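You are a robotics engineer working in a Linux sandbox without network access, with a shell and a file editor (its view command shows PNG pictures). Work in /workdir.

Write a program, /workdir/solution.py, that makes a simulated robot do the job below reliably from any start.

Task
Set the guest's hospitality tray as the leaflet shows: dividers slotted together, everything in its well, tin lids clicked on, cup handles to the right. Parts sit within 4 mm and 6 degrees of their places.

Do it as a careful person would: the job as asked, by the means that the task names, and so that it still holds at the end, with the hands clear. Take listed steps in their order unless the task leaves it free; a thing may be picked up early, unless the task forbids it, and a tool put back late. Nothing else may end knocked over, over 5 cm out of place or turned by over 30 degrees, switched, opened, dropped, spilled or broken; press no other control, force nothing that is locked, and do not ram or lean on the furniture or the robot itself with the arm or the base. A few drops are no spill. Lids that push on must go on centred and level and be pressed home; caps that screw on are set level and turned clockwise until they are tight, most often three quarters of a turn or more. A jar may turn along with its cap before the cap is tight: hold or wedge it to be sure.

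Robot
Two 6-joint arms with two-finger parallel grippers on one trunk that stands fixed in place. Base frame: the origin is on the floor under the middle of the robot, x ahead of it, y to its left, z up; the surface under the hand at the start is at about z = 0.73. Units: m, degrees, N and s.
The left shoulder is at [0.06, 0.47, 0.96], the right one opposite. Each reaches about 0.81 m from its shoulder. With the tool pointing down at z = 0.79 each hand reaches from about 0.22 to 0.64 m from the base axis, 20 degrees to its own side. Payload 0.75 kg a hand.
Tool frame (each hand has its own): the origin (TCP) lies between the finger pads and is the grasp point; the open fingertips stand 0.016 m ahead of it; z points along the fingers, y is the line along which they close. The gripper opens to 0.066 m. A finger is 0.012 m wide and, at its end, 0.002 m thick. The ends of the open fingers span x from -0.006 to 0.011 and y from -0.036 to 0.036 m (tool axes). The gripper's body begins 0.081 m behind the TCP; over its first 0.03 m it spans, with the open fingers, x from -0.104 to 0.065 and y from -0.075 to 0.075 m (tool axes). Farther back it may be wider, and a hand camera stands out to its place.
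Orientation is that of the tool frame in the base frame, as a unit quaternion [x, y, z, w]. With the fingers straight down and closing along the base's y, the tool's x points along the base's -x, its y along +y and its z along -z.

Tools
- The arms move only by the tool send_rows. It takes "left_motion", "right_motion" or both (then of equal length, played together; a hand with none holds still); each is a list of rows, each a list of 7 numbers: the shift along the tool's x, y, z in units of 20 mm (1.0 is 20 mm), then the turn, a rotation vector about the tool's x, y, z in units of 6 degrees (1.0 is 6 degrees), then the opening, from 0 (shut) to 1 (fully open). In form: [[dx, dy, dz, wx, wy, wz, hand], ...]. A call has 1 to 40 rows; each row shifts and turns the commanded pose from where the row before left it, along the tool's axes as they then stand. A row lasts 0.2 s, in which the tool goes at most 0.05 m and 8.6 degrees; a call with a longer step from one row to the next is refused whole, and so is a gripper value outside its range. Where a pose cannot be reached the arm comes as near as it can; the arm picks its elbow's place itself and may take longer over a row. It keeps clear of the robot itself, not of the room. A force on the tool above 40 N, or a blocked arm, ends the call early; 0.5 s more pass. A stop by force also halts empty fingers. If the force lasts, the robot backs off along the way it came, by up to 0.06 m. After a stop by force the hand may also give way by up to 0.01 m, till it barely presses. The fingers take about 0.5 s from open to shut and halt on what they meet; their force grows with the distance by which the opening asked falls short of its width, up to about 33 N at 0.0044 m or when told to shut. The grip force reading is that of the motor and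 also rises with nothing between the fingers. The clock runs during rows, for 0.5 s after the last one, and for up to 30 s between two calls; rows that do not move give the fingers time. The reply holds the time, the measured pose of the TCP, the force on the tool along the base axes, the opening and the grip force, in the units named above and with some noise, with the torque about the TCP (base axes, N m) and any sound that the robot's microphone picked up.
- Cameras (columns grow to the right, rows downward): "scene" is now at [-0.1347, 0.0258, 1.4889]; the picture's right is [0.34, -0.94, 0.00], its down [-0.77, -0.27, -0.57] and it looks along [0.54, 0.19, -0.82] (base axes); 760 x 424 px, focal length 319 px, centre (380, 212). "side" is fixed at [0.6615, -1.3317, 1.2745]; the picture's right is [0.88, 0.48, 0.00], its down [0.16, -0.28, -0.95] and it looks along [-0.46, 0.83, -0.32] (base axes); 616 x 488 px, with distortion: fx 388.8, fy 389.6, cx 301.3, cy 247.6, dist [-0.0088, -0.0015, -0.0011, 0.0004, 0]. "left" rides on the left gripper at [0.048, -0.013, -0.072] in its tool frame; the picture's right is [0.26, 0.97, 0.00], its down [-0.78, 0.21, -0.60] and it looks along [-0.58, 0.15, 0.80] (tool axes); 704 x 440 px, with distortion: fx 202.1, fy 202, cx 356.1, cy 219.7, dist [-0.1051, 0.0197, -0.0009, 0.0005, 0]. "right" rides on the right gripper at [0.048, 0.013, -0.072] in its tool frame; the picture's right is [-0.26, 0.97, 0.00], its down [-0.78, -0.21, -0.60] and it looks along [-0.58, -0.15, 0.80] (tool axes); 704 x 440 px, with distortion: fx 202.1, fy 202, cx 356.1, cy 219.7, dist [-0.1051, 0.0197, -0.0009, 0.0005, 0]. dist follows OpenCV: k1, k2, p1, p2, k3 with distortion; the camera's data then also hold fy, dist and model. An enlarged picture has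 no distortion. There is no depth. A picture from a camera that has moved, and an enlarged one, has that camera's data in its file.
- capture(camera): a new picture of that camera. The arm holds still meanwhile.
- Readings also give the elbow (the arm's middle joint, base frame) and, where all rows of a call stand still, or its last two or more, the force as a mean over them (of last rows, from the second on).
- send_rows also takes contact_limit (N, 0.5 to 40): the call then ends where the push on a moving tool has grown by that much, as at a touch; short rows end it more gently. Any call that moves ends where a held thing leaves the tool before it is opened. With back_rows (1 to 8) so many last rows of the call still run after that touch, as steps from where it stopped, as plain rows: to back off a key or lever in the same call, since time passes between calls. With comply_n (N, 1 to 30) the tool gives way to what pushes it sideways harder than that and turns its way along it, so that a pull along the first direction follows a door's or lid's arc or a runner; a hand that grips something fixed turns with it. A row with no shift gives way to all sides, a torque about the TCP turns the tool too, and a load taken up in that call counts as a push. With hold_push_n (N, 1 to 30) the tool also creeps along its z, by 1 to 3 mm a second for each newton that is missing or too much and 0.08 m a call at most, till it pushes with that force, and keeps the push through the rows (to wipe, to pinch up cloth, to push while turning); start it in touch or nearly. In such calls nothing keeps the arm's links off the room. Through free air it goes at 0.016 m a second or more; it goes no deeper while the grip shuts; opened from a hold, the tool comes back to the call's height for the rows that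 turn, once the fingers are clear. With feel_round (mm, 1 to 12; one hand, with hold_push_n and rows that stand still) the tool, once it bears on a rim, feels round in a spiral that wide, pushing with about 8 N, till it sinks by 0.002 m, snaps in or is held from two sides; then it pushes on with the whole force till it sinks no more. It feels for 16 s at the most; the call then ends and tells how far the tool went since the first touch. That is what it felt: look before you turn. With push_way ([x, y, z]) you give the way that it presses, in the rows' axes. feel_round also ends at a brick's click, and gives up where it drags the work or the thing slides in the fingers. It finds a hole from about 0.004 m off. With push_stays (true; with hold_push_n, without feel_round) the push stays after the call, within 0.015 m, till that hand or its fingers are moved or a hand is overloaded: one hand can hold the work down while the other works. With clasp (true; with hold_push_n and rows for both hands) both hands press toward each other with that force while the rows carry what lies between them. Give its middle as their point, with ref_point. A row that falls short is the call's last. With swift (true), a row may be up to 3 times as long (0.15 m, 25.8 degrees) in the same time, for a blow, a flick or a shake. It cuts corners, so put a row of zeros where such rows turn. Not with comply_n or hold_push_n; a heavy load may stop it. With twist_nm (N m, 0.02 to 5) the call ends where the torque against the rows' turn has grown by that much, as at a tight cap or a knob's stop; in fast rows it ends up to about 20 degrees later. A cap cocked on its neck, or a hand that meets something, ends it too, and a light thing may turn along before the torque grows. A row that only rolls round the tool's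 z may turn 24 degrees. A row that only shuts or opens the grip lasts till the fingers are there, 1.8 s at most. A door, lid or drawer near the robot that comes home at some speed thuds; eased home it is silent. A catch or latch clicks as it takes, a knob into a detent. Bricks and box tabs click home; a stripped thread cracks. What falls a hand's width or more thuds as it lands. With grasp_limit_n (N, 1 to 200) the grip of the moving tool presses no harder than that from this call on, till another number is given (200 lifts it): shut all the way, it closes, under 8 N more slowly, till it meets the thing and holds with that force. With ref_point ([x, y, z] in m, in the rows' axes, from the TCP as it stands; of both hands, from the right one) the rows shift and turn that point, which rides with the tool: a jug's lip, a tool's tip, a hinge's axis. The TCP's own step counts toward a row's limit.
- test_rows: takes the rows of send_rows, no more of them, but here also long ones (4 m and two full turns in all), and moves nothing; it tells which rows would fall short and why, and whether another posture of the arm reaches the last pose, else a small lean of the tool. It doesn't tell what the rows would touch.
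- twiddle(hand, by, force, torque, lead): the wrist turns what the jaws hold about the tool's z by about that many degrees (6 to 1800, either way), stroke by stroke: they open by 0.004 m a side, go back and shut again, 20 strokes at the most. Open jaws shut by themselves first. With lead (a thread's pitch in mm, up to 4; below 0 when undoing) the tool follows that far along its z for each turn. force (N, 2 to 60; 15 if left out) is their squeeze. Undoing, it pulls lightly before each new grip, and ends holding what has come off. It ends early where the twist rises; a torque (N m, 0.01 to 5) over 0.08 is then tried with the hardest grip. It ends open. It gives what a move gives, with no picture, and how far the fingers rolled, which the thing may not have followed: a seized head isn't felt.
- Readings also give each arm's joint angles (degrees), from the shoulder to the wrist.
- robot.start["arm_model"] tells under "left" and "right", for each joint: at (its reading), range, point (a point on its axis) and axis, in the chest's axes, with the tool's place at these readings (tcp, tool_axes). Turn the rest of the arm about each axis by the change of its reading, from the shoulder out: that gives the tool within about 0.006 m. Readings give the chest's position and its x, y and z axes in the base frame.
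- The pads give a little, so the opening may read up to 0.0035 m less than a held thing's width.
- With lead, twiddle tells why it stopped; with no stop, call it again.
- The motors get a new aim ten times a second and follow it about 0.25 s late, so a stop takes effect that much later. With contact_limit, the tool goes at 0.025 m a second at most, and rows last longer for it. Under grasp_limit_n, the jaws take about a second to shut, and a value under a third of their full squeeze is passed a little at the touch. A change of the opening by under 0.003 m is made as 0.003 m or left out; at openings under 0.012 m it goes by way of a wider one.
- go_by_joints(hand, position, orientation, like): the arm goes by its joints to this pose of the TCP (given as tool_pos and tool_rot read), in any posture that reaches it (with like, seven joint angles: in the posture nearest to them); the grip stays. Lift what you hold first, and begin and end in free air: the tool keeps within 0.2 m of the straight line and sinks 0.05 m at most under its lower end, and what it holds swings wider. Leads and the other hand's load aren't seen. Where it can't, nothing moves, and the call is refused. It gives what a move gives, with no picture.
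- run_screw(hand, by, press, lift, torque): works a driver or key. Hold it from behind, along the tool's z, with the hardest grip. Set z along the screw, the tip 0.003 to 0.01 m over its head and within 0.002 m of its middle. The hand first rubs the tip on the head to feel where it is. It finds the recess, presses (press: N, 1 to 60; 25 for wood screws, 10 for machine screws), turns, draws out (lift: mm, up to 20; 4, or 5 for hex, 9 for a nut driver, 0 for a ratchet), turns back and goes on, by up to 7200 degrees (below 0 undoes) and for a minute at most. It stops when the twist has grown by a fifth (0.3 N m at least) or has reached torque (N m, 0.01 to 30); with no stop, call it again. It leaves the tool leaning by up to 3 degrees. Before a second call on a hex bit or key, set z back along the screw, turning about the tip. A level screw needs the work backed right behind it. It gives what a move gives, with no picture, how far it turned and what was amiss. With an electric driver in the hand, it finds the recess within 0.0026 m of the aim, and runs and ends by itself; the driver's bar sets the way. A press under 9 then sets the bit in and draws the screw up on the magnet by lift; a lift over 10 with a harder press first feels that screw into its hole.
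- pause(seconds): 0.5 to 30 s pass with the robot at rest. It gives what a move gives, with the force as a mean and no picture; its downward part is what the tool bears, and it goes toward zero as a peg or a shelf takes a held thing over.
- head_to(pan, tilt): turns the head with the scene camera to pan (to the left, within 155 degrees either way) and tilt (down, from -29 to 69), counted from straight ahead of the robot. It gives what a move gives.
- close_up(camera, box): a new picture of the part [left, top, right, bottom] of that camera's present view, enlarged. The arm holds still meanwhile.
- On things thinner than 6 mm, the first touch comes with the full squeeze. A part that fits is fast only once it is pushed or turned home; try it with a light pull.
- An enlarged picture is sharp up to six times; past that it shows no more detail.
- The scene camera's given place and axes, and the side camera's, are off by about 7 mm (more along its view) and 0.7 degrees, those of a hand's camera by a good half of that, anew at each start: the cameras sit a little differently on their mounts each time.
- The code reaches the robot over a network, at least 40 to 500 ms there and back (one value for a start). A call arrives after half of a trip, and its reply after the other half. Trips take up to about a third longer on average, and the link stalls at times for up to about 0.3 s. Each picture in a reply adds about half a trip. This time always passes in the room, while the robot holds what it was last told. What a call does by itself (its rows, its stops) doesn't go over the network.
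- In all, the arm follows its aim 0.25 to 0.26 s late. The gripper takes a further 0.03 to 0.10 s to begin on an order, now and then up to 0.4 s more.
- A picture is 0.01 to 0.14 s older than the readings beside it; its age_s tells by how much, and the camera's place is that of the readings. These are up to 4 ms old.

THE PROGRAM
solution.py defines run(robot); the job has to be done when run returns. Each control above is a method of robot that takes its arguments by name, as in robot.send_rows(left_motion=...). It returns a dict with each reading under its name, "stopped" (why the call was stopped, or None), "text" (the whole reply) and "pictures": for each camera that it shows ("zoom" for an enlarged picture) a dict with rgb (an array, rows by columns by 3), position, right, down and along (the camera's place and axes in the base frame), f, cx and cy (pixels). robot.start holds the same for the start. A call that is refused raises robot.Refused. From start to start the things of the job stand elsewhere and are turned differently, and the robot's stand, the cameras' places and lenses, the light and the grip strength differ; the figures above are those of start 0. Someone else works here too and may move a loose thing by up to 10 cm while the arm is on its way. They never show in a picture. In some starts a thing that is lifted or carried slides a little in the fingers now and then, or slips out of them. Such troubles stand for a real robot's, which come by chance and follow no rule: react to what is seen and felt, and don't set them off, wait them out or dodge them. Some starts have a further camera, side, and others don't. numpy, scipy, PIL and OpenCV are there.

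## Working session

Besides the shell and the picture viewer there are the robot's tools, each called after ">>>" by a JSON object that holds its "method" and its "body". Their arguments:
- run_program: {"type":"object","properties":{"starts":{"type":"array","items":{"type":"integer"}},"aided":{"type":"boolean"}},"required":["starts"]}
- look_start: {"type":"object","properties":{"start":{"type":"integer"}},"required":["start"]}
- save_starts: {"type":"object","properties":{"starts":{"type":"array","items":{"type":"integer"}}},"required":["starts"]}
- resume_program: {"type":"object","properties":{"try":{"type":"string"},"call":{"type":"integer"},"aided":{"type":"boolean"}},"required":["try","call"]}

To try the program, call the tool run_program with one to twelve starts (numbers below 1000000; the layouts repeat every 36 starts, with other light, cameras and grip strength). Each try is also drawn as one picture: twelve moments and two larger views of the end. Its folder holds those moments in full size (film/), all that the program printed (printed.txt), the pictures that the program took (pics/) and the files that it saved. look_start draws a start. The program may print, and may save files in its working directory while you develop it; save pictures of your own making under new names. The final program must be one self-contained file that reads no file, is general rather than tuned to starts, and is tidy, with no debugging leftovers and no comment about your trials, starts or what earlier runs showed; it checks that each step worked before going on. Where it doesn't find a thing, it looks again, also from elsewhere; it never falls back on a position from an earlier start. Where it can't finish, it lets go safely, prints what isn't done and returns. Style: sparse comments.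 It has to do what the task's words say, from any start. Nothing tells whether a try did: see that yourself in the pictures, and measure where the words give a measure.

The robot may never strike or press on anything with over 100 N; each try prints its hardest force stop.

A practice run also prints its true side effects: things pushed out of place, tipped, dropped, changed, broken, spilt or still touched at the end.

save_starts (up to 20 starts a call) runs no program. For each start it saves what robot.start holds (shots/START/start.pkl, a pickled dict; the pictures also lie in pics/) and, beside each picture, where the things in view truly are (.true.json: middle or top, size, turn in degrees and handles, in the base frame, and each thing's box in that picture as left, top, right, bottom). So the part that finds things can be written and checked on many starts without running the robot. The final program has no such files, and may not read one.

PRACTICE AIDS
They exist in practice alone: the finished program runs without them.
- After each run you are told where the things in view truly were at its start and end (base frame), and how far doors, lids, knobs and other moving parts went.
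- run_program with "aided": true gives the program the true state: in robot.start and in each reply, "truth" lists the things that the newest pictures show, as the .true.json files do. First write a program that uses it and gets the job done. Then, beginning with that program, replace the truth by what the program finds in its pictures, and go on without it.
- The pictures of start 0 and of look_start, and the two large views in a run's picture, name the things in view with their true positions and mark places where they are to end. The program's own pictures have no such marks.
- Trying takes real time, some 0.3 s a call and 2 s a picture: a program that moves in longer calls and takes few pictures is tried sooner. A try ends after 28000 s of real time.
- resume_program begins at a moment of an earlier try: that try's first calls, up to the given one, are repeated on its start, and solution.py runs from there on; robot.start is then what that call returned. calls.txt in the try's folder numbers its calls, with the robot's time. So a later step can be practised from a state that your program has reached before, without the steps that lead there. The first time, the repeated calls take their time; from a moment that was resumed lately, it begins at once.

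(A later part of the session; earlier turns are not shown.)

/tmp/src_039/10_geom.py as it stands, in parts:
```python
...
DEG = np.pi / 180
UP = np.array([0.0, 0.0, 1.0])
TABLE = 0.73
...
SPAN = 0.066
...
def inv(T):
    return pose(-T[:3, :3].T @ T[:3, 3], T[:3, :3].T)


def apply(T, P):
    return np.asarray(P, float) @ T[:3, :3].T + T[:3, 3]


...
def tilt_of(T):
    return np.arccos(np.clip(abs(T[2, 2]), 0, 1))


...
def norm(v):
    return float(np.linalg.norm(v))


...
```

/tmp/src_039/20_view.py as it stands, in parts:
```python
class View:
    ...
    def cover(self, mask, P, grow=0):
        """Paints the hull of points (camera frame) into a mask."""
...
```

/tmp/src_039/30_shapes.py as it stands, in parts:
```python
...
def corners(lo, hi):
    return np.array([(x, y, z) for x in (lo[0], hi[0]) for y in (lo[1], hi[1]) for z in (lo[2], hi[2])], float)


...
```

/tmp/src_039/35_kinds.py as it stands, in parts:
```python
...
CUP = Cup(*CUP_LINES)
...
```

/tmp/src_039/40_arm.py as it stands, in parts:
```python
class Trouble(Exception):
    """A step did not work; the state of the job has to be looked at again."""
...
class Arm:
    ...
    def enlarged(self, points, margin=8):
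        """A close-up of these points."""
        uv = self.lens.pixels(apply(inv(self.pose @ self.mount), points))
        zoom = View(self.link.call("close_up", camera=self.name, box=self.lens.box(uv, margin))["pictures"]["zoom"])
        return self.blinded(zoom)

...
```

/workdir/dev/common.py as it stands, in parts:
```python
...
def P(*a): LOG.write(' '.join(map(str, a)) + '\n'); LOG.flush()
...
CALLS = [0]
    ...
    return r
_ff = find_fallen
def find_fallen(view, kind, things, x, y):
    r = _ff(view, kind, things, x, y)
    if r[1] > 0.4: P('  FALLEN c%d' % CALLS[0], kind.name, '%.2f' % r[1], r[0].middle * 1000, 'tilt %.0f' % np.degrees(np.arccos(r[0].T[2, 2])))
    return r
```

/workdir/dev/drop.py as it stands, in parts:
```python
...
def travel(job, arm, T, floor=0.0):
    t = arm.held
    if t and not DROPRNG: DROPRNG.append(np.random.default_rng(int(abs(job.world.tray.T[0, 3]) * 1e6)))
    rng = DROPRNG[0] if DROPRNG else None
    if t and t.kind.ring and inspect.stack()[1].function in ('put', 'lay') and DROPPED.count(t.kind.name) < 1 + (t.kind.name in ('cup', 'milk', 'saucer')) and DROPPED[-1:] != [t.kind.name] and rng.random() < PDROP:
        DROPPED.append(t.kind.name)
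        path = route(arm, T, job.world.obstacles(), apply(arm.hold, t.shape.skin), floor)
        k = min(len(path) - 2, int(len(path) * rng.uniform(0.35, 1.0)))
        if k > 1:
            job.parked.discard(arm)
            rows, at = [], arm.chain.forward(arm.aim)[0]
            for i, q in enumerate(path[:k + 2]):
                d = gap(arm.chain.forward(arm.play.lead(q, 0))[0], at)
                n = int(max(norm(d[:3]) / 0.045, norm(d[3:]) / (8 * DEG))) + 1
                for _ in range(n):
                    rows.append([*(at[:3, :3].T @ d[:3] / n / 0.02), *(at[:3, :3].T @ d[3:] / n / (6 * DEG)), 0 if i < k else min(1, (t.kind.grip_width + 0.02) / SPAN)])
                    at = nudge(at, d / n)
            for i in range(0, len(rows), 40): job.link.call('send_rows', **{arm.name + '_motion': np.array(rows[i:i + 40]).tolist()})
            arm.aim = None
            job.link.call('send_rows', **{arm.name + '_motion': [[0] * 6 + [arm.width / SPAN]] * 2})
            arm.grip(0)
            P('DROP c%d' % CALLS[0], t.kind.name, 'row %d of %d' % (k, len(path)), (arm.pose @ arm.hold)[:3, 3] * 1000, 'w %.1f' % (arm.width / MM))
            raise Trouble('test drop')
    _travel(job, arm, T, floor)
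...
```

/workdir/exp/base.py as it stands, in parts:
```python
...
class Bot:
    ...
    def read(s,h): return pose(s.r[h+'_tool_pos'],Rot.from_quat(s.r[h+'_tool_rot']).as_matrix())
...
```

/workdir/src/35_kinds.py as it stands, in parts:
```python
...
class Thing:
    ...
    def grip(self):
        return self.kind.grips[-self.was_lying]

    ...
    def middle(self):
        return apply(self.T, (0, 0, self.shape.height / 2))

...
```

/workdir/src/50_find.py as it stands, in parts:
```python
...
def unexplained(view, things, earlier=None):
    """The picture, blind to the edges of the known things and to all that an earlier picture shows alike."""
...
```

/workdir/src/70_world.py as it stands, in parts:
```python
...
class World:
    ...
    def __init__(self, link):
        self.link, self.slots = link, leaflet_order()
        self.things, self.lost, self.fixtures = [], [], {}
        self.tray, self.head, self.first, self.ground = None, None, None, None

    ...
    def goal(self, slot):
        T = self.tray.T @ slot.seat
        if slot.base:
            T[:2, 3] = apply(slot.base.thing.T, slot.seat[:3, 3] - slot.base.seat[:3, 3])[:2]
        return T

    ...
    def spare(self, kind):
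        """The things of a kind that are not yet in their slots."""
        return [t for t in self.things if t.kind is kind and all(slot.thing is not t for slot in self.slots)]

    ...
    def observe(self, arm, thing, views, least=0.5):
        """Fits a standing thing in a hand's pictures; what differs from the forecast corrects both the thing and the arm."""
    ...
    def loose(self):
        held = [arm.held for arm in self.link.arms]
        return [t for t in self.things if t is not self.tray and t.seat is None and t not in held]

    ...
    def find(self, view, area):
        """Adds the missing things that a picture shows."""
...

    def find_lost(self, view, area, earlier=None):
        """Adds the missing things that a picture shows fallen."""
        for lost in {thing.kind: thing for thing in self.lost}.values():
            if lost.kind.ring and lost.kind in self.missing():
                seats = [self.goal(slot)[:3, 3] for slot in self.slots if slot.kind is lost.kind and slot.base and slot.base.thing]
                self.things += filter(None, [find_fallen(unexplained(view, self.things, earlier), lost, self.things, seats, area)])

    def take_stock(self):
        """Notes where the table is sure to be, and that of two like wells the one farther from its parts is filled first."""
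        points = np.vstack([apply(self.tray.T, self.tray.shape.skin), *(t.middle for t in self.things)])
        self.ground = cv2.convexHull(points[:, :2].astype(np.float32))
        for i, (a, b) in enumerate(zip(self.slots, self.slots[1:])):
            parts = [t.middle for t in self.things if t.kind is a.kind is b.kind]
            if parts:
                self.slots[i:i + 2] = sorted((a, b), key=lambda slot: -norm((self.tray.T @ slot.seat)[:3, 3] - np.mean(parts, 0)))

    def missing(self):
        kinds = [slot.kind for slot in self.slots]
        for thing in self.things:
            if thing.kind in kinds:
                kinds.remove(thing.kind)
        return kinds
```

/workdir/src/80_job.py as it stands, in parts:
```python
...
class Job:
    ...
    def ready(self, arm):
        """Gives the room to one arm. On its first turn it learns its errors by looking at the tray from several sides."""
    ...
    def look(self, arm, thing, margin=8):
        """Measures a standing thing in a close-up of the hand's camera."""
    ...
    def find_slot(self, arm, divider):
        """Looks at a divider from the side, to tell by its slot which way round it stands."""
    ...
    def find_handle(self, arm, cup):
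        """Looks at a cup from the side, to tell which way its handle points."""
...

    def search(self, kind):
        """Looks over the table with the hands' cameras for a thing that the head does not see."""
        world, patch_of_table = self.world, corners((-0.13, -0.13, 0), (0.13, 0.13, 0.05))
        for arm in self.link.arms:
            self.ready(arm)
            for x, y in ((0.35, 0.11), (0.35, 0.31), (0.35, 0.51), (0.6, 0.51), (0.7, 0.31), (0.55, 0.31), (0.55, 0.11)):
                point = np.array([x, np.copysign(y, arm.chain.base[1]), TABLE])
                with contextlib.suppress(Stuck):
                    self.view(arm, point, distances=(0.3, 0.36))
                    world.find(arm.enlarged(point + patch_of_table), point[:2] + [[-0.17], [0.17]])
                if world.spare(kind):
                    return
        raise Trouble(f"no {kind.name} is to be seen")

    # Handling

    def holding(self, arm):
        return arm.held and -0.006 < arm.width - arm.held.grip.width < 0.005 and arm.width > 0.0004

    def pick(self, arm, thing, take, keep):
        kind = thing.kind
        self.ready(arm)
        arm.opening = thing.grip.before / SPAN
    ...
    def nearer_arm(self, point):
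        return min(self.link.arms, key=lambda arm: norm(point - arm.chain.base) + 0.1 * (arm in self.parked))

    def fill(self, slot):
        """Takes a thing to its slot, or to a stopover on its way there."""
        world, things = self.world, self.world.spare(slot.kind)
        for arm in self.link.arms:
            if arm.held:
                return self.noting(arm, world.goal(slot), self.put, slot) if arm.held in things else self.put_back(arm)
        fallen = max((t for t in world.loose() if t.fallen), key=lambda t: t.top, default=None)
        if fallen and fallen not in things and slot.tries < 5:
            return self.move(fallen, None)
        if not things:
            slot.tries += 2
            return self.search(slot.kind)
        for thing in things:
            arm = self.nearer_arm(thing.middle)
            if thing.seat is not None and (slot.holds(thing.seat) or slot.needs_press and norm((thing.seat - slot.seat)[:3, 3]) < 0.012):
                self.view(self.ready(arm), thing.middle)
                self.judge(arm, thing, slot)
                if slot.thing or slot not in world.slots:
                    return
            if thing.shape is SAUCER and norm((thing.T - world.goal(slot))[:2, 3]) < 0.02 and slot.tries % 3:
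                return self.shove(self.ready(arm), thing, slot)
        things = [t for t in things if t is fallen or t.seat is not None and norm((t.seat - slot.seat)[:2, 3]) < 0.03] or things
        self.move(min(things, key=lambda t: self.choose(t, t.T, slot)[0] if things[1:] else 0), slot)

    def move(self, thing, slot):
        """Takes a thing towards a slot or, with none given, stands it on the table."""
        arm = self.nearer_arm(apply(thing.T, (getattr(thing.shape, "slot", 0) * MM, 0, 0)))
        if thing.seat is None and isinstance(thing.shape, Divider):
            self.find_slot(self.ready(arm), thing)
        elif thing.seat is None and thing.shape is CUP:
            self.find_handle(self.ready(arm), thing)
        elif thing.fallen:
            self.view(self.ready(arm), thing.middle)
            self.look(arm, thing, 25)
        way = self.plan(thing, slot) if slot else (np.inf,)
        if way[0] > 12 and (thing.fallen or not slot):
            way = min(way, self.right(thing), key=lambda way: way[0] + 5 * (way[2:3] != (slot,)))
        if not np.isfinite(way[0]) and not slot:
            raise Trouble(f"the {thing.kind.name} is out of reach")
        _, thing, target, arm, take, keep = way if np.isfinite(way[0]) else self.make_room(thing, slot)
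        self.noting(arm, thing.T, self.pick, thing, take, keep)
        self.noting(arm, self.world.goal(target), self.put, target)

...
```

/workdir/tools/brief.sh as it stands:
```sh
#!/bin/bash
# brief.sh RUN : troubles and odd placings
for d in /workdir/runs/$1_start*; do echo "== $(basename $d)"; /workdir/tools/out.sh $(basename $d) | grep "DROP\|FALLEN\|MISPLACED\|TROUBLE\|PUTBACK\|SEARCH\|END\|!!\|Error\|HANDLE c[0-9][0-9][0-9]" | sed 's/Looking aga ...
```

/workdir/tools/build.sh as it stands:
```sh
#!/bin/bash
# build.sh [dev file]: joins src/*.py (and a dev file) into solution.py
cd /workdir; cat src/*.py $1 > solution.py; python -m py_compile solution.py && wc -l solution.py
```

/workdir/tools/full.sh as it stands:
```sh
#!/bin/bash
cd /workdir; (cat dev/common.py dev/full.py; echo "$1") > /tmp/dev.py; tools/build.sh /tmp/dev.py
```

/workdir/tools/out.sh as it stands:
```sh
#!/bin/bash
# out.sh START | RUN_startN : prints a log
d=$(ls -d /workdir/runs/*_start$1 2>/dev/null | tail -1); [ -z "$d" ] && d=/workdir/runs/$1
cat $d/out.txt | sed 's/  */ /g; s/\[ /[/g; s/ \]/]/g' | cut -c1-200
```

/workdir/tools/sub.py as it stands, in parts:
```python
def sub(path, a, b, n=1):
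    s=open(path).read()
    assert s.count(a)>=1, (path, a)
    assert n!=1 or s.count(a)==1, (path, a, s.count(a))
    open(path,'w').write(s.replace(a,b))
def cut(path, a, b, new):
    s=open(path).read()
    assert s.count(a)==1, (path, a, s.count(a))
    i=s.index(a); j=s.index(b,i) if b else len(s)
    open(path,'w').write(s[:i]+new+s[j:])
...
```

View /workdir/view/a.png

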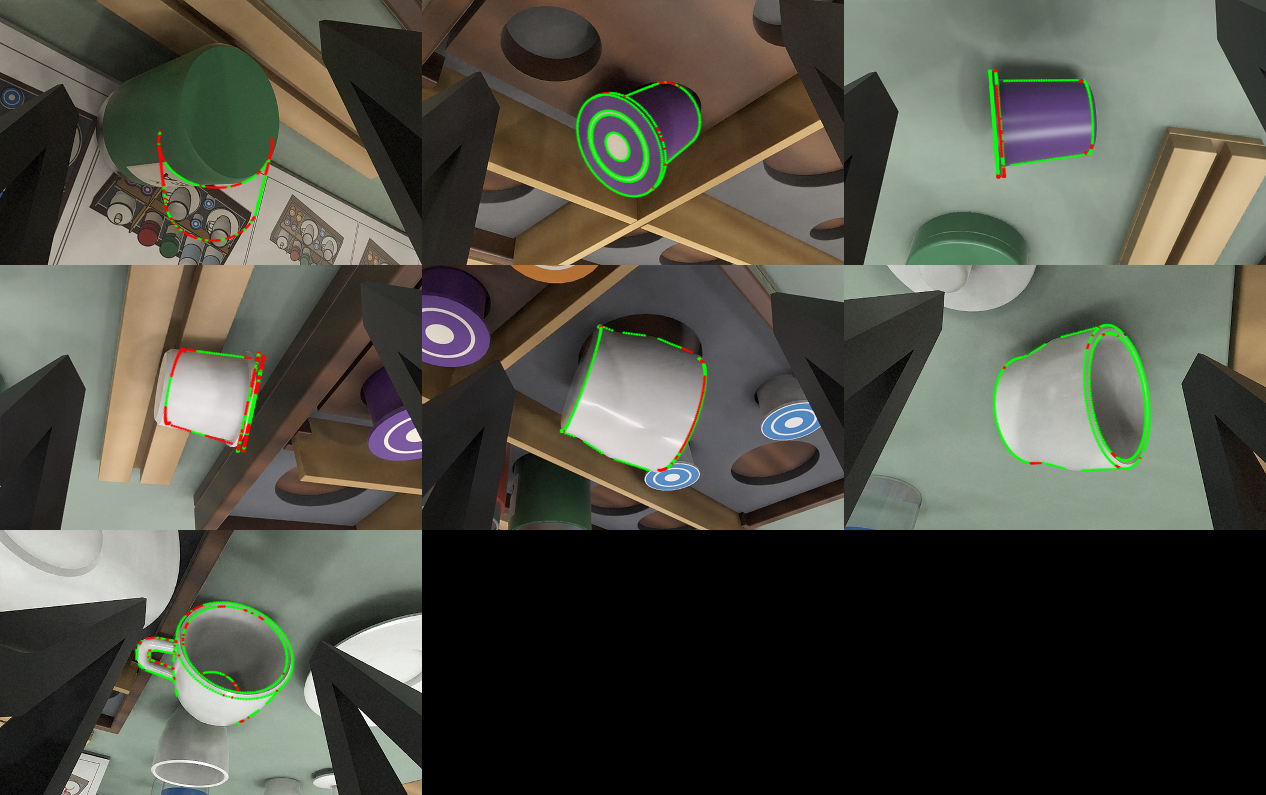

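```bash
cd /workdir; python - <<'E'
exec(open('tools/sub.py').read())
cut(W,'    def find_lost(','    def take_stock','''    def find_lost(self, view, area, earlier=None):
        """Adds the missing things that a picture shows fallen."""
        for lost in {thing.kind: thing for thing in self.lost}.values():
            if lost.kind.ring and lost.kind in self.missing():
                rest = unexplained(view, self.things, earlier)
                for phantom in self.phantoms:
                    rest.cover(rest.blind, apply(inv(view.T) @ phantom.T, phantom.shape.skin))
                seats = [self.goal(slot)[:3, 3] for slot in self.slots if slot.kind is lost.kind and slot.base and slot.base.thing]
                self.things += filter(None, [find_fallen(rest, lost, self.things, seats, area)])

''')
sub(W,'self.things, self.lost, self.fixtures = [], [], {}','self.things, self.lost, self.phantoms, self.fixtures = [], [], [], {}')
cut(J,'    def search(self, kind):','    # Handling','''    def find_attitude(self, arm, thing):
        """Looks from close by at a fallen thing, which the head may have mistaken."""
        world = self.world
        self.view(arm, thing.middle, distances=(0.17, 0.21, 0.26))
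        view = arm.enlarged(apply(thing.T, thing.shape.skin), 45)
        if not world.observe(arm, thing, [view], 0.66):
            others = [t for t in world.things if t is not thing]
            found, rating = fit_fallen(unexplained(view, others), thing.kind, others, *thing.middle[:2], apply(thing.T, thing.shape.skin)[:, 2].min())
            if rating > 0.45:
                thing.T, thing.cov = found.T, found.cov
            if not world.observe(arm, thing, [view]):
                world.things, world.phantoms = others, world.phantoms + [thing]
                raise Trouble(f"what looked like the {thing.kind.name} is something else")

    def search(self, kind):
        """Looks over the table with the hands' cameras for a thing that the head does not see, first where it was last."""
        world, last = self.world, [t.middle[:2] for t in self.world.lost if t.kind is kind][-1:]
        spots = np.array([(0.35, 0.11), (0.35, 0.31), (0.35, 0.51), (0.6, 0.51), (0.7, 0.31), (0.55, 0.31), (0.55, 0.11)])
        side = np.sign(last[0][1]) if last else 1
        for spot in [*last, *spots * (1, side), *spots * (1, -side)]:
            point, area = np.r_[spot, TABLE], spot + [[-0.17], [0.17]]
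            arm = self.ready(self.nearer_arm(point))
            with contextlib.suppress(Stuck):
                self.view(arm, point, distances=(0.3, 0.36))
                view = arm.enlarged(point + corners((-0.13, -0.13, 0), (0.13, 0.13, 0.05)))
                world.find(view, area)
                if last and norm(spot - last[0]) < 0.2:
                    world.find_lost(view, area)
            if world.spare(kind):
                return
        raise Trouble(f"no {kind.name} is to be seen")

''')
sub(J,'''        fallen = max((t for t in world.loose() if t.fallen), key=lambda t: t.top, default=None)
''','''        ends = np.array([world.goal(slot)[:3, 3], *(t.middle for t in things)])
        in_the_way = [t for t in world.loose() if np.linalg.norm((ends - t.middle)[:, :2], axis=1).min() < t.shape.size / 2 + slot.kind.shape.radius]
        fallen = max((t for t in in_the_way if t.fallen), key=lambda t: t.top, default=None)
''')
sub(J,'''        if thing.seat is None and isinstance(thing.shape, Divider):
            self.find_slot(self.ready(arm), thing)
        elif thing.seat is None and thing.shape is CUP:
            self.find_handle(self.ready(arm), thing)
        elif thing.fallen:
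            self.view(self.ready(arm), thing.middle)
            self.look(arm, thing, 25)
''','''        if thing.fallen:
            self.find_attitude(self.ready(arm), thing)
        if thing.seat is None and isinstance(thing.shape, Divider):
            self.find_slot(self.ready(arm), thing)
        elif thing.seat is None and thing.shape is CUP:
            self.find_handle(self.ready(arm), thing)
        thing.was_lying = bool(tilt_of(thing.T) > 30 * DEG)
''')
s=open('dev/common.py').read()
i=s.index('_ff = find_fallen')
s=s[:i]+'''_ff = fit_fallen
def fit_fallen(view, kind, things, x, y, z):
    r = _ff(view, kind, things, x, y, z)
    if r[1] > 0.4: P('  FALLEN c%d' % CALLS[0], kind.name, '%.2f' % r[1], r[0].middle * 1000, 'tilt %.0f' % np.degrees(np.arccos(r[0].T[2, 2])))
    return r
'''
open('dev/common.py','w').write(s)
s=open('dev/drop.py').read()
s=s.replace("t.kind.grip_width","t.grip.width").replace("[arm.width / SPAN]]","[min(1, arm.width / SPAN)]]")
open('dev/drop.py','w').write(s)
E
grep -n "def tilt_of" -A3 src/10_geom.py; cat exp/lying.py; cat dev/only.py
```

```text
63:def tilt_of(T):
64-    return np.arccos(np.clip(abs(T[2, 2]), 0, 1))
65-
66-
exec(open('tools/lib.py').read())
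import time
rng=np.random.default_rng(int(sys.argv[1]))
for k in range(14):
    s=rng.choice([5,18,27,44,46,47,48]); done=rng.choice([2,4,6,8,9,10,14,16,18])
    job=offline(s,done); w=job.world
    if k==0: print(np.degrees(job.link.arms[0].chain.low),np.degrees(job.link.arms[0].chain.high))
    slot=w.slots[done]; keep=list(w.slots); w.take_stock(); w.slots[:]=keep; t=w.spare(slot.kind)[0]; home=t.middle
    for _ in range(200):
        p=home+(w.goal(slot)[:3,3]-home)*rng.random()+rng.normal(size=3)*0.03
        t.T=resting(t.shape,rot((0,0,rng.random()*6.28))@rot((0,np.pi/2,0))@rot((0,0,-0.95 if t.shape is CUP else 0)),p[0],p[1],TABLE)
        if t.shape is SAUCER: t.T=resting(t.shape,rot((0,0,rng.random()*6.28))@rot((0,0.2,0)),p[0],p[1],TABLE)
        o=w.obstacles(t); o.boxes=o.boxes[1:]
        if o.distance(apply(t.T,t.shape.skin)).min()>0.002: break
    t0=time.time(); a=job.plan(t,slot); t1=time.time(); b=job.right(t)
    f=lambda x: 'inf' if not np.isfinite(x[0]) else '%.1f %s %s lam %.0f'%(x[0],x[3].name,'slot' if x[2] is slot else 'tilt%.0f'%(tilt_of(x[2].seat)/DEG),np.degrees(np.arccos(-x[5][2,2])))
    if np.isfinite(b[0]): print('ok',end=' '); continue
    print('room %.0f'%(1000*o.distance(apply(t.T,t.shape.skin)).min()),[(x.name,round(job.pick_costs(x,t,t.T).min(),1)) for x in job.link.arms],end=' ')
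    print(s,slot.kind.name,(t.middle*1000).round(),'heading %.0f'%np.degrees(np.arctan2(-t.T[1,2],-t.T[0,2])),'plan',f(a),'| right',f(b),'%.0f %.0f s'%(t1-t0,time.time()-t1),flush=True)
_lo = leaflet_order
def leaflet_order():
    s = _lo()
    for i, x in enumerate(s):
        if i not in ONLY: x.tries = 99
    return s
```

```bash
cd /workdir; cat > dev/limit.py <<'E'
_fill = Job.fill
def fill(job, slot):
    if slot.tries > 7 or CALLS[0] > LIMIT: slot.tries = 99; P('TROUBLE c%d GAVE UP' % CALLS[0], slot.kind.name); return
    _fill(job, slot)
Job.fill = fill
E
sed -i 's/job=offline(s,done); w=job.world/job=offline(s,done); w=job.world/; s/t0=time.time(); a=job.plan/t.was_lying=t.shape is not SAUCER; t0=time.time(); a=job.plan/; s/rng.choice(\[2,4,6,8,9,10,14,16,18\])/18/; s/range(14)/range(6)/' exp/lying.py; timeout 500 python exp/lying.py 1; tools/full.sh "LIMIT=2500
$(cat dev/limit.py)"
```

```text
[-175.0025  -92.7789   -9.2088 -174.967  -105.0465 -175.0536] [174.9975  81.2211 166.7912 175.033  125.9535 174.9464]
ok ok ok ok room 8 [('left', np.float64(inf)), ('right', np.float64(inf))] 44 bottle [530. 210. 757.] heading -45 plan inf | right inf 0 1 s
ok 2593 solution.py
```

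>>> {"method": "run_program", "body": {"starts": [37,42,43,45,39,59,68,70]}}

```text
start 37: the program ran to its end; ended at 1520 s after 1452 calls; force stops 0; side effects: none; picture: runs/040_start37/film.png
truly, at the start (base frame, m): hospitality tray middle [0.412, 0.018, 0.743], turned -91.0 degrees; long divider middle [0.571, -0.002, 0.751], turned -83.0 degrees; short divider middle [0.455, -0.205, 0.751], turned 7.0 degrees; strong coffee capsule middle [0.402, -0.402, 0.744], turned -178.0 degrees; strong coffee capsule middle [0.299, -0.383, 0.744], turned -99.0 degrees; mild coffee capsule middle [0.328, -0.291, 0.744], turned -52.0 degrees; mild coffee capsule middle [0.599, -0.208, 0.744], turned 6.0 degrees; milk portion middle [0.356, -0.469, 0.743], turned 5.0 degrees; milk portion middle [0.464, -0.454, 0.743], turned 108.0 degrees; green tea tin middle [0.643, -0.33, 0.76], turned 74.0 degrees; breakfast tea tin middle [0.565, -0.344, 0.76], turned -107.0 degrees; sugar bowl middle [0.648, 0.423, 0.753], turned 11.0 degrees; sugar bowl lid middle [0.542, 0.49, 0.744], turned 130.0 degrees; saucer middle [0.349, 0.318, 0.74], turned -97.0 degrees; coffee cup middle [0.477, 0.25, 0.758], turned -4.0 degrees; saucer middle [0.361, 0.526, 0.74], turned -96.0 degrees
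truly, at the end (base frame, m): hospitality tray middle [0.412, 0.019, 0.743], turned -91.0 degrees; long divider middle [0.427, 0.018, 0.755], turned -91.0 degrees; short divider middle [0.412, -0.063, 0.755], turned -1.0 degrees; strong coffee capsule middle [0.388, -0.088, 0.759], turned -109.0 degrees; strong coffee capsule middle [0.388, -0.13, 0.759], turned -69.0 degrees; mild coffee capsule middle [0.334, -0.088, 0.759], turned -3.0 degrees; mild coffee capsule middle [0.334, -0.129, 0.759], turned 25.0 degrees; milk portion middle [0.405, 0.065, 0.751], turned 120.0 degrees; milk portion middle [0.33, 0.066, 0.751], turned 117.0 degrees; green tea tin middle [0.473, 0.031, 0.768], turned 117.0 degrees; breakfast tea tin middle [0.47, -0.03, 0.768], turned -60.0 degrees; sugar bowl middle [0.469, -0.11, 0.761], turned -48.0 degrees; sugar bowl lid middle [0.47, -0.111, 0.791], turned 178.0 degrees; saucer middle [0.369, 0.135, 0.748], turned 73.0 degrees; coffee cup middle [0.367, -0.016, 0.773], turned -91.0 degrees; saucer middle [0.367, -0.006, 0.748], turned -46.0 degrees
The tray is set.

start 42: the program ran to its end; ended at 1458 s after 1269 calls; force stops 0; side effects: none; picture: runs/040_start42/film.png
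truly, at the start (base frame, m): hospitality tray middle [0.401, -0.045, 0.743], turned -90.0 degrees; long divider middle [0.577, -0.017, 0.751], turned -97.0 degrees; short divider middle [0.418, -0.289, 0.751], turned 1.0 degrees; strong coffee capsule middle [0.292, -0.333, 0.744], turned 71.0 degrees; strong coffee capsule middle [0.284, -0.503, 0.744], turned -136.0 degrees; mild coffee capsule middle [0.356, -0.532, 0.744], turned -22.0 degrees; mild coffee capsule middle [0.66, -0.418, 0.744], turned -102.0 degrees; milk portion middle [0.529, -0.357, 0.743], turned -92.0 degrees; milk portion middle [0.357, -0.402, 0.743], turned -100.0 degrees; green tea tin middle [0.535, -0.429, 0.76], turned -96.0 degrees; breakfast tea tin middle [0.567, -0.273, 0.76], turned 26.0 degrees; sugar bowl middle [0.556, 0.461, 0.753], turned 107.0 degrees; sugar bowl lid middle [0.597, 0.313, 0.744], turned -2.0 degrees; saucer middle [0.316, 0.246, 0.74], turned -77.0 degrees; coffee cup middle [0.448, 0.208, 0.758], turned 13.0 degrees; saucer middle [0.327, 0.405, 0.74], turned -35.0 degrees
truly, at the end (base frame, m): hospitality tray middle [0.401, -0.045, 0.743], turned -90.0 degrees; long divider middle [0.415, -0.045, 0.755], turned -90.0 degrees; short divider middle [0.402, -0.127, 0.755], turned 0.0 degrees; strong coffee capsule middle [0.378, -0.151, 0.759], turned 112.0 degrees; strong coffee capsule middle [0.379, -0.192, 0.759], turned 124.0 degrees; mild coffee capsule middle [0.323, -0.152, 0.759], turned 59.0 degrees; mild coffee capsule middle [0.324, -0.193, 0.759], turned -62.0 degrees; milk portion middle [0.393, 0.001, 0.751], turned -161.0 degrees; milk portion middle [0.318, 0.002, 0.751], turned -120.0 degrees; green tea tin middle [0.461, -0.031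, 0.768], turned -65.0 degrees; breakfast tea tin middle [0.461, -0.092, 0.768], turned 63.0 degrees; sugar bowl middle [0.461, -0.172, 0.761], turned 27.0 degrees; sugar bowl lid middle [0.462, -0.172, 0.791], turned -31.0 degrees; saucer middle [0.357, 0.072, 0.748], turned -97.0 degrees; coffee cup middle [0.357, 0.062, 0.773], turned -90.0 degrees; saucer middle [0.355, -0.069, 0.748], turned 39.0 degrees
The tray is set.

start 43: the program ran to its end; ended at 1869 s after 1716 calls; force stops 0; side effects: none; picture: runs/040_start43/film.png
truly, at the start (base frame, m): hospitality tray middle [0.462, -0.036, 0.743], turned -93.0 degrees; long divider middle [0.628, -0.011, 0.751], turned -96.0 degrees; short divider middle [0.463, -0.257, 0.751], turned 0.0 degrees; strong coffee capsule middle [0.385, -0.34, 0.744], turned 127.0 degrees; strong coffee capsule middle [0.405, -0.473, 0.744], turned 53.0 degrees; mild coffee capsule middle [0.442, -0.407, 0.744], turned 171.0 degrees; mild coffee capsule middle [0.676, -0.337, 0.744], turned -15.0 degrees; milk portion middle [0.666, -0.266, 0.743], turned -178.0 degrees; milk portion middle [0.328, -0.418, 0.743], turned 25.0 degrees; green tea tin middle [0.678, -0.45, 0.76], turned 41.0 degrees; breakfast tea tin middle [0.6, -0.357, 0.76], turned -62.0 degrees; sugar bowl middle [0.718, 0.282, 0.753], turned -2.0 degrees; sugar bowl lid middle [0.611, 0.393, 0.744], turned -92.0 degrees; saucer middle [0.391, 0.395, 0.74], turned 175.0 degrees; coffee cup middle [0.544, 0.21, 0.758], turned 9.0 degrees; saucer middle [0.759, 0.424, 0.74], turned -118.0 degrees
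truly, at the end (base frame, m): hospitality tray middle [0.462, -0.036, 0.743], turned -93.0 degrees; long divider middle [0.477, -0.037, 0.755], turned -93.0 degrees; short divider middle [0.458, -0.118, 0.755], turned -3.0 degrees; strong coffee capsule middle [0.432, -0.142, 0.759], turned -176.0 degrees; strong coffee capsule middle [0.431, -0.183, 0.759], turned 100.0 degrees; mild coffee capsule middle [0.378, -0.138, 0.759], turned -131.0 degrees; mild coffee capsule middle [0.377, -0.179, 0.759], turned 22.0 degrees; milk portion middle [0.458, 0.012, 0.751], turned 169.0 degrees; milk portion middle [0.382, 0.016, 0.751], turned -18.0 degrees; green tea tin middle [0.522, -0.026, 0.768], turned 80.0 degrees; breakfast tea tin middle [0.519, -0.087, 0.768], turned -15.0 degrees; sugar bowl middle [0.515, -0.166, 0.761], turned -34.0 degrees; sugar bowl lid middle [0.515, -0.166, 0.791], turned -166.0 degrees; saucer middle [0.417, -0.058, 0.748], turned 169.0 degrees; coffee cup middle [0.424, 0.071, 0.773], turned -93.0 degrees; saucer middle [0.424, 0.082, 0.748], turned -118.0 degrees
The tray is set.

start 45: the program ran to its end; ended at 1127 s after 1238 calls; force stops 0; side effects: none; picture: runs/040_start45/film.png
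truly, at the start (base frame, m): hospitality tray middle [0.352, -0.043, 0.743], turned -91.0 degrees; long divider middle [0.523, -0.04, 0.751], turned -85.0 degrees; short divider middle [0.363, -0.257, 0.751], turned 0.0 degrees; strong coffee capsule middle [0.323, -0.324, 0.744], turned 48.0 degrees; strong coffee capsule middle [0.315, -0.427, 0.744], turned 104.0 degrees; mild coffee capsule middle [0.698, -0.316, 0.744], turned 174.0 degrees; mild coffee capsule middle [0.58, -0.278, 0.744], turned 13.0 degrees; milk portion middle [0.606, -0.439, 0.743], turned 122.0 degrees; milk portion middle [0.654, -0.247, 0.743], turned 121.0 degrees; green tea tin middle [0.52, -0.392, 0.76], turned -86.0 degrees; breakfast tea tin middle [0.486, -0.318, 0.76], turned -79.0 degrees; sugar bowl middle [0.646, 0.352, 0.753], turned -106.0 degrees; sugar bowl lid middle [0.528, 0.444, 0.744], turned -52.0 degrees; saucer middle [0.284, 0.263, 0.74], turned -83.0 degrees; coffee cup middle [0.43, 0.196, 0.758], turned -2.0 degrees; saucer middle [0.293, 0.412, 0.74], turned 64.0 degrees
truly, at the end (base frame, m): hospitality tray middle [0.352, -0.043, 0.743], turned -91.0 degrees; long divider middle [0.366, -0.043, 0.755], turned -91.0 degrees; short divider middle [0.351, -0.125, 0.755], turned -1.0 degrees; strong coffee capsule middle [0.326, -0.148, 0.759], turned 87.0 degrees; strong coffee capsule middle [0.326, -0.191, 0.759], turned 143.0 degrees; mild coffee capsule middle [0.272, -0.189, 0.759], turned -57.0 degrees; mild coffee capsule middle [0.273, -0.147, 0.759], turned 72.0 degrees; milk portion middle [0.269, 0.006, 0.751], turned 122.0 degrees; milk portion middle [0.344, 0.004, 0.751], turned 99.0 degrees; green tea tin middle [0.412, -0.03, 0.768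], turned -27.0 degrees; breakfast tea tin middle [0.411, -0.091, 0.768], turned -40.0 degrees; sugar bowl middle [0.408, -0.172, 0.761], turned 171.0 degrees; sugar bowl lid middle [0.408, -0.173, 0.791], turned 0.0 degrees; saucer middle [0.31, 0.074, 0.748], turned -54.0 degrees; coffee cup middle [0.308, -0.078, 0.773], turned -91.0 degrees; saucer middle [0.307, -0.067, 0.748], turned 134.0 degrees
The tray is set.

start 39: the program ran to its end; ended at 1791 s after 1624 calls; force stops 0; side effects: none; picture: runs/040_start39/film.png
truly, at the start (base frame, m): hospitality tray middle [0.482, 0.066, 0.743], turned -88.0 degrees; long divider middle [0.64, 0.07, 0.751], turned -89.0 degrees; short divider middle [0.447, -0.153, 0.751], turned 2.0 degrees; strong coffee capsule middle [0.328, -0.075, 0.744], turned -155.0 degrees; strong coffee capsule middle [0.592, -0.406, 0.744], turned -34.0 degrees; mild coffee capsule middle [0.36, -0.24, 0.744], turned 51.0 degrees; mild coffee capsule middle [0.463, -0.223, 0.744], turned 94.0 degrees; milk portion middle [0.659, -0.382, 0.743], turned -153.0 degrees; milk portion middle [0.337, -0.354, 0.743], turned 0.0 degrees; green tea tin middle [0.655, -0.298, 0.76], turned -114.0 degrees; breakfast tea tin middle [0.63, -0.168, 0.76], turned -104.0 degrees; sugar bowl middle [0.726, 0.49, 0.753], turned -117.0 degrees; sugar bowl lid middle [0.605, 0.499, 0.744], turned -160.0 degrees; saucer middle [0.408, 0.369, 0.74], turned -94.0 degrees; coffee cup middle [0.524, 0.299, 0.758], turned 7.0 degrees; saucer middle [0.431, 0.534, 0.74], turned 107.0 degrees
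truly, at the end (base frame, m): hospitality tray middle [0.482, 0.066, 0.743], turned -88.0 degrees; long divider middle [0.497, 0.066, 0.755], turned -88.0 degrees; short divider middle [0.486, -0.016, 0.755], turned 2.0 degrees; strong coffee capsule middle [0.464, -0.042, 0.759], turned -133.0 degrees; strong coffee capsule middle [0.464, -0.083, 0.759], turned 7.0 degrees; mild coffee capsule middle [0.41, -0.084, 0.759], turned 73.0 degrees; mild coffee capsule middle [0.407, -0.044, 0.759], turned 136.0 degrees; milk portion middle [0.398, 0.11, 0.751], turned -130.0 degrees; milk portion middle [0.472, 0.112, 0.751], turned 151.0 degrees; green tea tin middle [0.542, 0.081, 0.768], turned -22.0 degrees; breakfast tea tin middle [0.544, 0.021, 0.768], turned -72.0 degrees; sugar bowl middle [0.547, -0.06, 0.761], turned 168.0 degrees; sugar bowl lid middle [0.547, -0.061, 0.791], turned -131.0 degrees; saucer middle [0.434, 0.181, 0.748], turned -162.0 degrees; coffee cup middle [0.439, 0.03, 0.773], turned -89.0 degrees; saucer middle [0.438, 0.04, 0.748], turned -115.0 degrees
Not done: strong capsule

start 59: the program ran to its end; ended at 2582 s after 2520 calls; force stops 0; side effects: none; picture: runs/040_start59/film.png
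truly, at the start (base frame, m): hospitality tray middle [0.473, -0.025, 0.743], turned -93.0 degrees; long divider middle [0.639, -0.027, 0.751], turned -91.0 degrees; short divider middle [0.463, -0.257, 0.751], turned 0.0 degrees; strong coffee capsule middle [0.323, -0.422, 0.744], turned -9.0 degrees; strong coffee capsule middle [0.388, -0.446, 0.744], turned 3.0 degrees; mild coffee capsule middle [0.68, -0.332, 0.744], turned 147.0 degrees; mild coffee capsule middle [0.417, -0.508, 0.744], turned -19.0 degrees; milk portion middle [0.487, -0.495, 0.743], turned -82.0 degrees; milk portion middle [0.384, -0.382, 0.743], turned -91.0 degrees; green tea tin middle [0.635, -0.443, 0.76], turned 152.0 degrees; breakfast tea tin middle [0.578, -0.338, 0.76], turned 61.0 degrees; sugar bowl middle [0.726, 0.363, 0.753], turned -178.0 degrees; sugar bowl lid middle [0.516, 0.447, 0.744], turned 49.0 degrees; saucer middle [0.389, 0.243, 0.74], turned -89.0 degrees; coffee cup middle [0.549, 0.209, 0.758], turned 4.0 degrees; saucer middle [0.389, 0.428, 0.74], turned -103.0 degrees
truly, at the end (base frame, m): hospitality tray middle [0.475, -0.024, 0.743], turned -93.0 degrees; long divider middle [0.561, -0.014, 0.753], turned -93.0 degrees; short divider middle [0.461, -0.255, 0.751], turned 0.0 degrees; strong coffee capsule middle [0.445, -0.171, 0.759], turned 38.0 degrees; strong coffee capsule middle [0.446, -0.13, 0.759], turned 40.0 degrees; mild coffee capsule middle [0.391, -0.168, 0.759], turned 174.0 degrees; mild coffee capsule middle [0.392, -0.126, 0.759], turned 38.0 degrees; milk portion middle [0.395, 0.027, 0.751], turned -76.0 degrees; milk portion middle [0.47, 0.023, 0.751], turned 15.0 degrees; green tea tin middle [0.643, -0.444, 0.76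], turned 161.0 degrees; breakfast tea tin middle [0.578, -0.338, 0.76], turned 61.0 degrees; sugar bowl middle [0.726, 0.363, 0.753], turned -178.0 degrees; sugar bowl lid middle [0.516, 0.447, 0.744], turned 49.0 degrees; saucer middle [0.389, 0.243, 0.74], turned -89.0 degrees; coffee cup middle [0.549, 0.209, 0.758], turned 4.0 degrees; saucer middle [0.389, 0.428, 0.74], turned -103.0 degrees
Not done: long divider, short divider, green tin, red tin, sugar bowl, green lid, red lid, sugar lid, saucer, saucer, cup, cup, bottle, bottle

start 68: the program ran to its end; ended at 1830 s after 1763 calls; force stops 0; side effects: none; picture: runs/040_start68/film.png
truly, at the start (base frame, m): hospitality tray middle [0.468, 0.01, 0.743], turned -89.0 degrees; long divider middle [0.617, 0.03, 0.751], turned -92.0 degrees; short divider middle [0.468, -0.211, 0.751], turned 1.0 degrees; strong coffee capsule middle [0.326, -0.228, 0.744], turned 140.0 degrees; strong coffee capsule middle [0.384, -0.477, 0.744], turned 58.0 degrees; mild coffee capsule middle [0.386, -0.271, 0.744], turned -88.0 degrees; mild coffee capsule middle [0.464, -0.345, 0.744], turned 113.0 degrees; milk portion middle [0.391, -0.422, 0.743], turned 86.0 degrees; milk portion middle [0.741, -0.298, 0.743], turned -37.0 degrees; green tea tin middle [0.637, -0.415, 0.76], turned 81.0 degrees; breakfast tea tin middle [0.656, -0.208, 0.76], turned 126.0 degrees; sugar bowl middle [0.686, 0.359, 0.753], turned 100.0 degrees; sugar bowl lid middle [0.553, 0.495, 0.744], turned 126.0 degrees; saucer middle [0.392, 0.296, 0.74], turned -87.0 degrees; coffee cup middle [0.521, 0.256, 0.758], turned 2.0 degrees; saucer middle [0.378, 0.441, 0.74], turned -159.0 degrees
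truly, at the end (base frame, m): hospitality tray middle [0.468, 0.009, 0.743], turned -89.0 degrees; long divider middle [0.483, 0.01, 0.755], turned -89.0 degrees; short divider middle [0.47, -0.073, 0.755], turned 1.0 degrees; strong coffee capsule middle [0.446, -0.097, 0.759], turned 170.0 degrees; strong coffee capsule middle [0.448, -0.138, 0.759], turned 69.0 degrees; mild coffee capsule middle [0.393, -0.098, 0.759], turned -37.0 degrees; mild coffee capsule middle [0.393, -0.14, 0.759], turned 144.0 degrees; milk portion middle [0.385, 0.055, 0.751], turned 14.0 degrees; milk portion middle [0.459, 0.055, 0.751], turned -46.0 degrees; green tea tin middle [0.528, 0.024, 0.768], turned 104.0 degrees; breakfast tea tin middle [0.527, -0.038, 0.768], turned 158.0 degrees; sugar bowl middle [0.53, -0.117, 0.762], turned 11.0 degrees; sugar bowl lid middle [0.53, -0.119, 0.792], turned 163.0 degrees; saucer middle [0.422, 0.124, 0.748], turned -106.0 degrees; coffee cup middle [0.423, 0.114, 0.773], turned -89.0 degrees; saucer middle [0.425, -0.016, 0.748], turned -101.0 degrees
Not done: long divider, strong capsule, strong capsule, mild capsule, mild capsule, milk, milk, shut green tin, sugar lid, cup, cup

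start 70: the program ran to its end; ended at 1869 s after 1422 calls; force stops 0; side effects: none; picture: runs/040_start70/film.png
truly, at the start (base frame, m): hospitality tray middle [0.463, 0.075, 0.743], turned -90.0 degrees; long divider middle [0.633, 0.075, 0.751], turned -90.0 degrees; short divider middle [0.419, -0.149, 0.751], turned 0.0 degrees; strong coffee capsule middle [0.392, -0.219, 0.744], turned -105.0 degrees; strong coffee capsule middle [0.61, -0.18, 0.744], turned 30.0 degrees; mild coffee capsule middle [0.334, -0.228, 0.744], turned 96.0 degrees; mild coffee capsule middle [0.331, -0.419, 0.744], turned 68.0 degrees; milk portion middle [0.47, -0.387, 0.743], turned -24.0 degrees; milk portion middle [0.406, -0.404, 0.743], turned -18.0 degrees; green tea tin middle [0.714, -0.276, 0.76], turned -57.0 degrees; breakfast tea tin middle [0.607, -0.26, 0.76], turned -132.0 degrees; sugar bowl middle [0.726, 0.513, 0.753], turned 24.0 degrees; sugar bowl lid middle [0.505, 0.506, 0.744], turned 90.0 degrees; saucer middle [0.386, 0.348, 0.74], turned 165.0 degrees; coffee cup middle [0.521, 0.315, 0.758], turned -4.0 degrees; saucer middle [0.393, 0.516, 0.74], turned 163.0 degrees
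truly, at the end (base frame, m): hospitality tray middle [0.463, 0.075, 0.743], turned -90.0 degrees; long divider middle [0.477, 0.075, 0.755], turned -90.0 degrees; short divider middle [0.464, -0.006, 0.755], turned 0.0 degrees; strong coffee capsule middle [0.44, -0.031, 0.759], turned -65.0 degrees; strong coffee capsule middle [0.44, -0.073, 0.759], turned 70.0 degrees; mild coffee capsule middle [0.386, -0.031, 0.759], turned 137.0 degrees; mild coffee capsule middle [0.386, -0.073, 0.759], turned 109.0 degrees; milk portion middle [0.38, 0.122, 0.751], turned -124.0 degrees; milk portion middle [0.455, 0.121, 0.751], turned 122.0 degrees; green tea tin middle [0.523, 0.088, 0.768], turned -55.0 degrees; breakfast tea tin middle [0.523, 0.027, 0.768], turned -102.0 degrees; sugar bowl middle [0.523, -0.053, 0.761], turned -36.0 degrees; sugar bowl lid middle [0.523, -0.053, 0.791], turned 150.0 degrees; saucer middle [0.418, 0.19, 0.748], turned -26.0 degrees; coffee cup middle [0.419, 0.04, 0.773], turned -90.0 degrees; saucer middle [0.419, 0.051, 0.748], turned 33.0 degrees
The tray is set.
```

```bash
cd /workdir; tools/brief.sh 040 60 | grep -v HANDLE
```

```text
== 040_start37

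c633 the sugar bowl is not where it was.
 MISPLACED c833 red lid [0.47 -0.08 1.48 131.04] tilt 0.3 t 863
 MISPLACED c840 red lid [0.58 -0.1 1.36 131.04] tilt 0.3 t 872
 MISPLACED c899 red lid [0.91 -1.58 1.22 130.33] tilt 0.2 t 926
 MISPLACED c906 red lid [0.94 -1.58 1.17 130.33] tilt 0.2 t 935
 !! 1232 send_rows stopped in row 5 (left hand): the held thing left the tool; the commanded pose is now the m
c1232 the left arm was stopped: stopped in row 5 (left hand): the held thing left the tool; the commanded pose
 FALLEN c1246 cup 0.65 [535.49 417.95 757.01] tilt 84
 FALLEN c1246 cup 0.70 [538.98 420. 753.24] tilt 86
 FALLEN c1246 cup 0.72 [539.32 420.25 752.9] tilt 86
c1452 The tray is set.
END c1452 real 2567 cpu 90
== 040_start39

 !! 908 send_rows stopped in row 5 (left hand): the held thing left the tool; the commanded pose is now the me
c908 the left arm was stopped: stopped in row 5 (left hand): the held thing left the tool; the commanded pose 
 MISPLACED c1396 strong capsule [-0.2 8.86 0.63 109.93] tilt 0.1 t 1506
c1396 the strong capsule is out of reach. (+4)
c1438 GAVE UP strong capsule
c1624 Not done: strong capsule
END c1624 real 2902 cpu 114
== 040_start42

c1269 The tray is set.
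END c1269 real 2488 cpu 72
== 040_start43

c397 the short divider does not go in.
PUTBACK c422
 !! 990 send_rows stopped in row 7 (right hand): the held thing left the tool; the commanded pose is now the m
c990 the right arm was stopped: stopped in row 7 (right hand): the held thing left the tool; the commanded pos
 FALLEN c1004 sugar bowl 0.87 [411.86 -55.92 758.42] tilt 0
 MISPLACED c1455 cup [1.98 3.1 -1.27 0.61] tilt 0.1 t 1564
c1716 The tray is set.
END c1716 real 3109 cpu 96
== 040_start45

 MISPLACED c1061 cup [0.22 0.26 -0.44 -4.82] tilt 0.1 t 973
c1238 The tray is set.
END c1238 real 2081 cpu 68
== 040_start59

 !! 66 send_rows stopped in row 16 (right hand): the held thing left the tool; the commanded pose is now the m
c66 the right arm was stopped: stopped in row 16 (right hand): the held thing left the tool; the commanded pos
c140 no long divider is to be seen. (+1)
c216 GAVE UP long divider
c436 the right arm has met something.
c450 the short divider cannot be put down as it is held.
PUTBACK c472
c816 the short divider does not go in.
PUTBACK c839
c1020 the right arm has met something.
c1035 the short divider cannot be put down as it is held.
PUTBACK c1058
c1363 the short divider does not go in.
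PUTBACK c1389
c1732 the short divider does not go in.
PUTBACK c1754
c1763 GAVE UP short divider
c2204 the right arm has met something.
c2219 the green tin cannot be put down as it is held.
PUTBACK c2238
c2371 the right arm has met something.
PUTBACK c2400
c2470 the right arm has met something.
c2484 the green tin cannot be put down as it is held.
PUTBACK c2504
c2513 GAVE UP green tin
c2513 GAVE UP red tin
c2513 GAVE UP sugar bowl
c2513 GAVE UP saucer (+1)
c2513 GAVE UP bottle (+1)
c2520 Not done: long divider, short divider, green tin, red tin, sugar bowl, green lid, red lid, sugar lid, sa
END c2520 real 4652 cpu 238
== 040_start68

 !! 1133 send_rows stopped in row 1 (left hand): the held thing left the tool; the commanded pose is now the m
c1133 the left arm was stopped: stopped in row 1 (left hand): the held thing left the tool; the commanded pose
c1719 GAVE UP long divider
c1719 GAVE UP strong capsule (+1)
c1719 GAVE UP mild capsule (+1)
c1719 GAVE UP milk
 MISPLACED c1723 milk [-0.42 6.91 -0.35 80.12] tilt 0.4 t 1787
c1723 the milk is out of reach.
c1737 GAVE UP milk
c1742 GAVE UP sugar lid
c1742 GAVE UP cup (+1)
c1756 GAVE UP shut green tin
c1763 Not done: long divider, strong capsule, strong capsule, mild capsule, mild capsule, milk, milk, shut gre
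END c1763 real 3008 cpu 120
== 040_start70

c533 the red lid has been moved.
 MISPLACED c955 red lid [1.64 -2.61 3.16 -18.51] tilt 0.3 t 1252
c1422 The tray is set.
END c1422 real 2943 cpu 81
```

```bash
cd /workdir; grep -n "SURVEY\|PLACED" runs/040_start68/out.txt | tail -75 | cut -c1-100 | awk 'NR<16 || NR>66'; grep -n "SURVEY\|PLACED" runs/040_start39/out.txt | sed -n 20,34p | cut -c1-100
```

```text
814:  PLACED c1299 mild capsule [ -1.04   0.57   0.23 120.23] tilt 0.1 t 1228
818:  PLACED c1304 milk [-0.85  0.3   0.46 19.97] tilt 0.4 t 1233
822:  PLACED c1309 shut green tin [-0.08  0.28  0.82 30.72] tilt 0.4 t 1238
826:  PLACED c1313 shut red tin [ -0.16  -0.07   0.88 100.6 ] tilt 0.5 t 1241
830:  PLACED c1317 sugar lid [  0.38   0.57   0.4  129.11] tilt 2.6 t 1246
838:  PLACED c1325 cup [ 1.94  1.74 -1.16  3.02] tilt 0.1 t 1252
847:  PLACED c1335 cup [ 0.69  1.1  -0.54 -0.47] tilt 0.1 t 1270
852:  PLACED c1339 bottle [-1.07  1.86  1.17 68.35] tilt 0.1 t 1274
871:SURVEY c1353 missing [] open [0, 2, 3]
876:  PLACED c1358 long divider [0.5  0.84 0.37 0.14] tilt 1.2 t 1299
881:  PLACED c1364 strong capsule [ -0.84   0.97   0.2  120.07] tilt 0.0 t 1315
885:  PLACED c1368 strong capsule [ -1.7    1.66   0.34 100.08] tilt 0.2 t 1319
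889:  PLACED c1372 mild capsule [ -1.03   1.1    0.21 140.01] tilt 0.2 t 1324
893:  PLACED c1376 mild capsule [ -0.99   0.61   0.18 120.23] tilt 0.1 t 1328
897:  PLACED c1381 milk [-0.79  0.39  0.38 19.97] tilt 0.2 t 1333
1209:  PLACED c1687 sugar lid [  0.23   0.73   0.92 129.11] tilt 2.7 t 1740
1217:  PLACED c1695 cup [ 2.18  1.9  -1.27  2.9 ] tilt 0.1 t 1746
1226:  PLACED c1705 cup [ 0.    1.23 -1.03 -0.2 ] tilt 0.1 t 1764
1245:SURVEY c1719 missing [] open [0, 2, 3]
1256:  MISPLACED c1723 milk [-0.42  6.91 -0.35 80.12] tilt 0.4 t 1787
1268:SURVEY c1737 missing [] open [0, 2, 3]
1274:  PLACED c1742 shut green tin [ 0.04  0.12  0.5  30.72] tilt 0.4 t 1812
1289:SURVEY c1756 missing [] open [0, 2, 3]
1298:SURVEY c1763 missing [] open [0, 2, 3]
695:  PLACED c1139 cup [ 0.55  0.45 -0.89 -0.34] tilt 0.0 t 1214
740:  PLACED c1196 cup [ 1.45  1.41 -0.38  0.28] tilt 0.1 t 1274
771:  PLACED c1253 bottle [ 0.52  0.24  1.23 66.37] tilt 0.2 t 1328
802:  PLACED c1314 bottle [ 0.25  1.48  1.18 70.36] tilt 0.2 t 1387
821:SURVEY c1328 missing [] open [0, 2, 3]
826:  PLACED c1332 long divider [-0.45  0.42  0.32 -0.2 ] tilt 0.3 t 1409
830:  PLACED c1337 strong capsule [  0.14   1.87   0.42 109.93] tilt 0.1 t 1416
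835:  PLACED c1343 strong capsule [ -0.8    0.82   0.11 129.94] tilt 0.2 t 1432
839:  PLACED c1347 mild capsule [  0.6   -0.8   -0.01 129.96] tilt 0.2 t 1438
843:  PLACED c1351 mild capsule [ -1.53   1.26   0.25 110.13] tilt 0.2 t 1443
848:  PLACED c1358 milk [ -0.85   0.41  -0.45 111.03] tilt 0.1 t 1459
852:  PLACED c1362 milk [  -0.57   -0.21   -0.23 -119.28] tilt 0.3 t 1462
856:  PLACED c1366 shut green tin [   0.4     0.3     0.45 -179.45] tilt 0.3 t 1467
860:  PLACED c1370 sugar lid [  1.69   1.24  -0.36 120.05] tilt 0.3 t 1472
868:  PLACED c1378 cup [ 1.34  1.03 -0.41  0.15] tilt 0.1 t 1482
```

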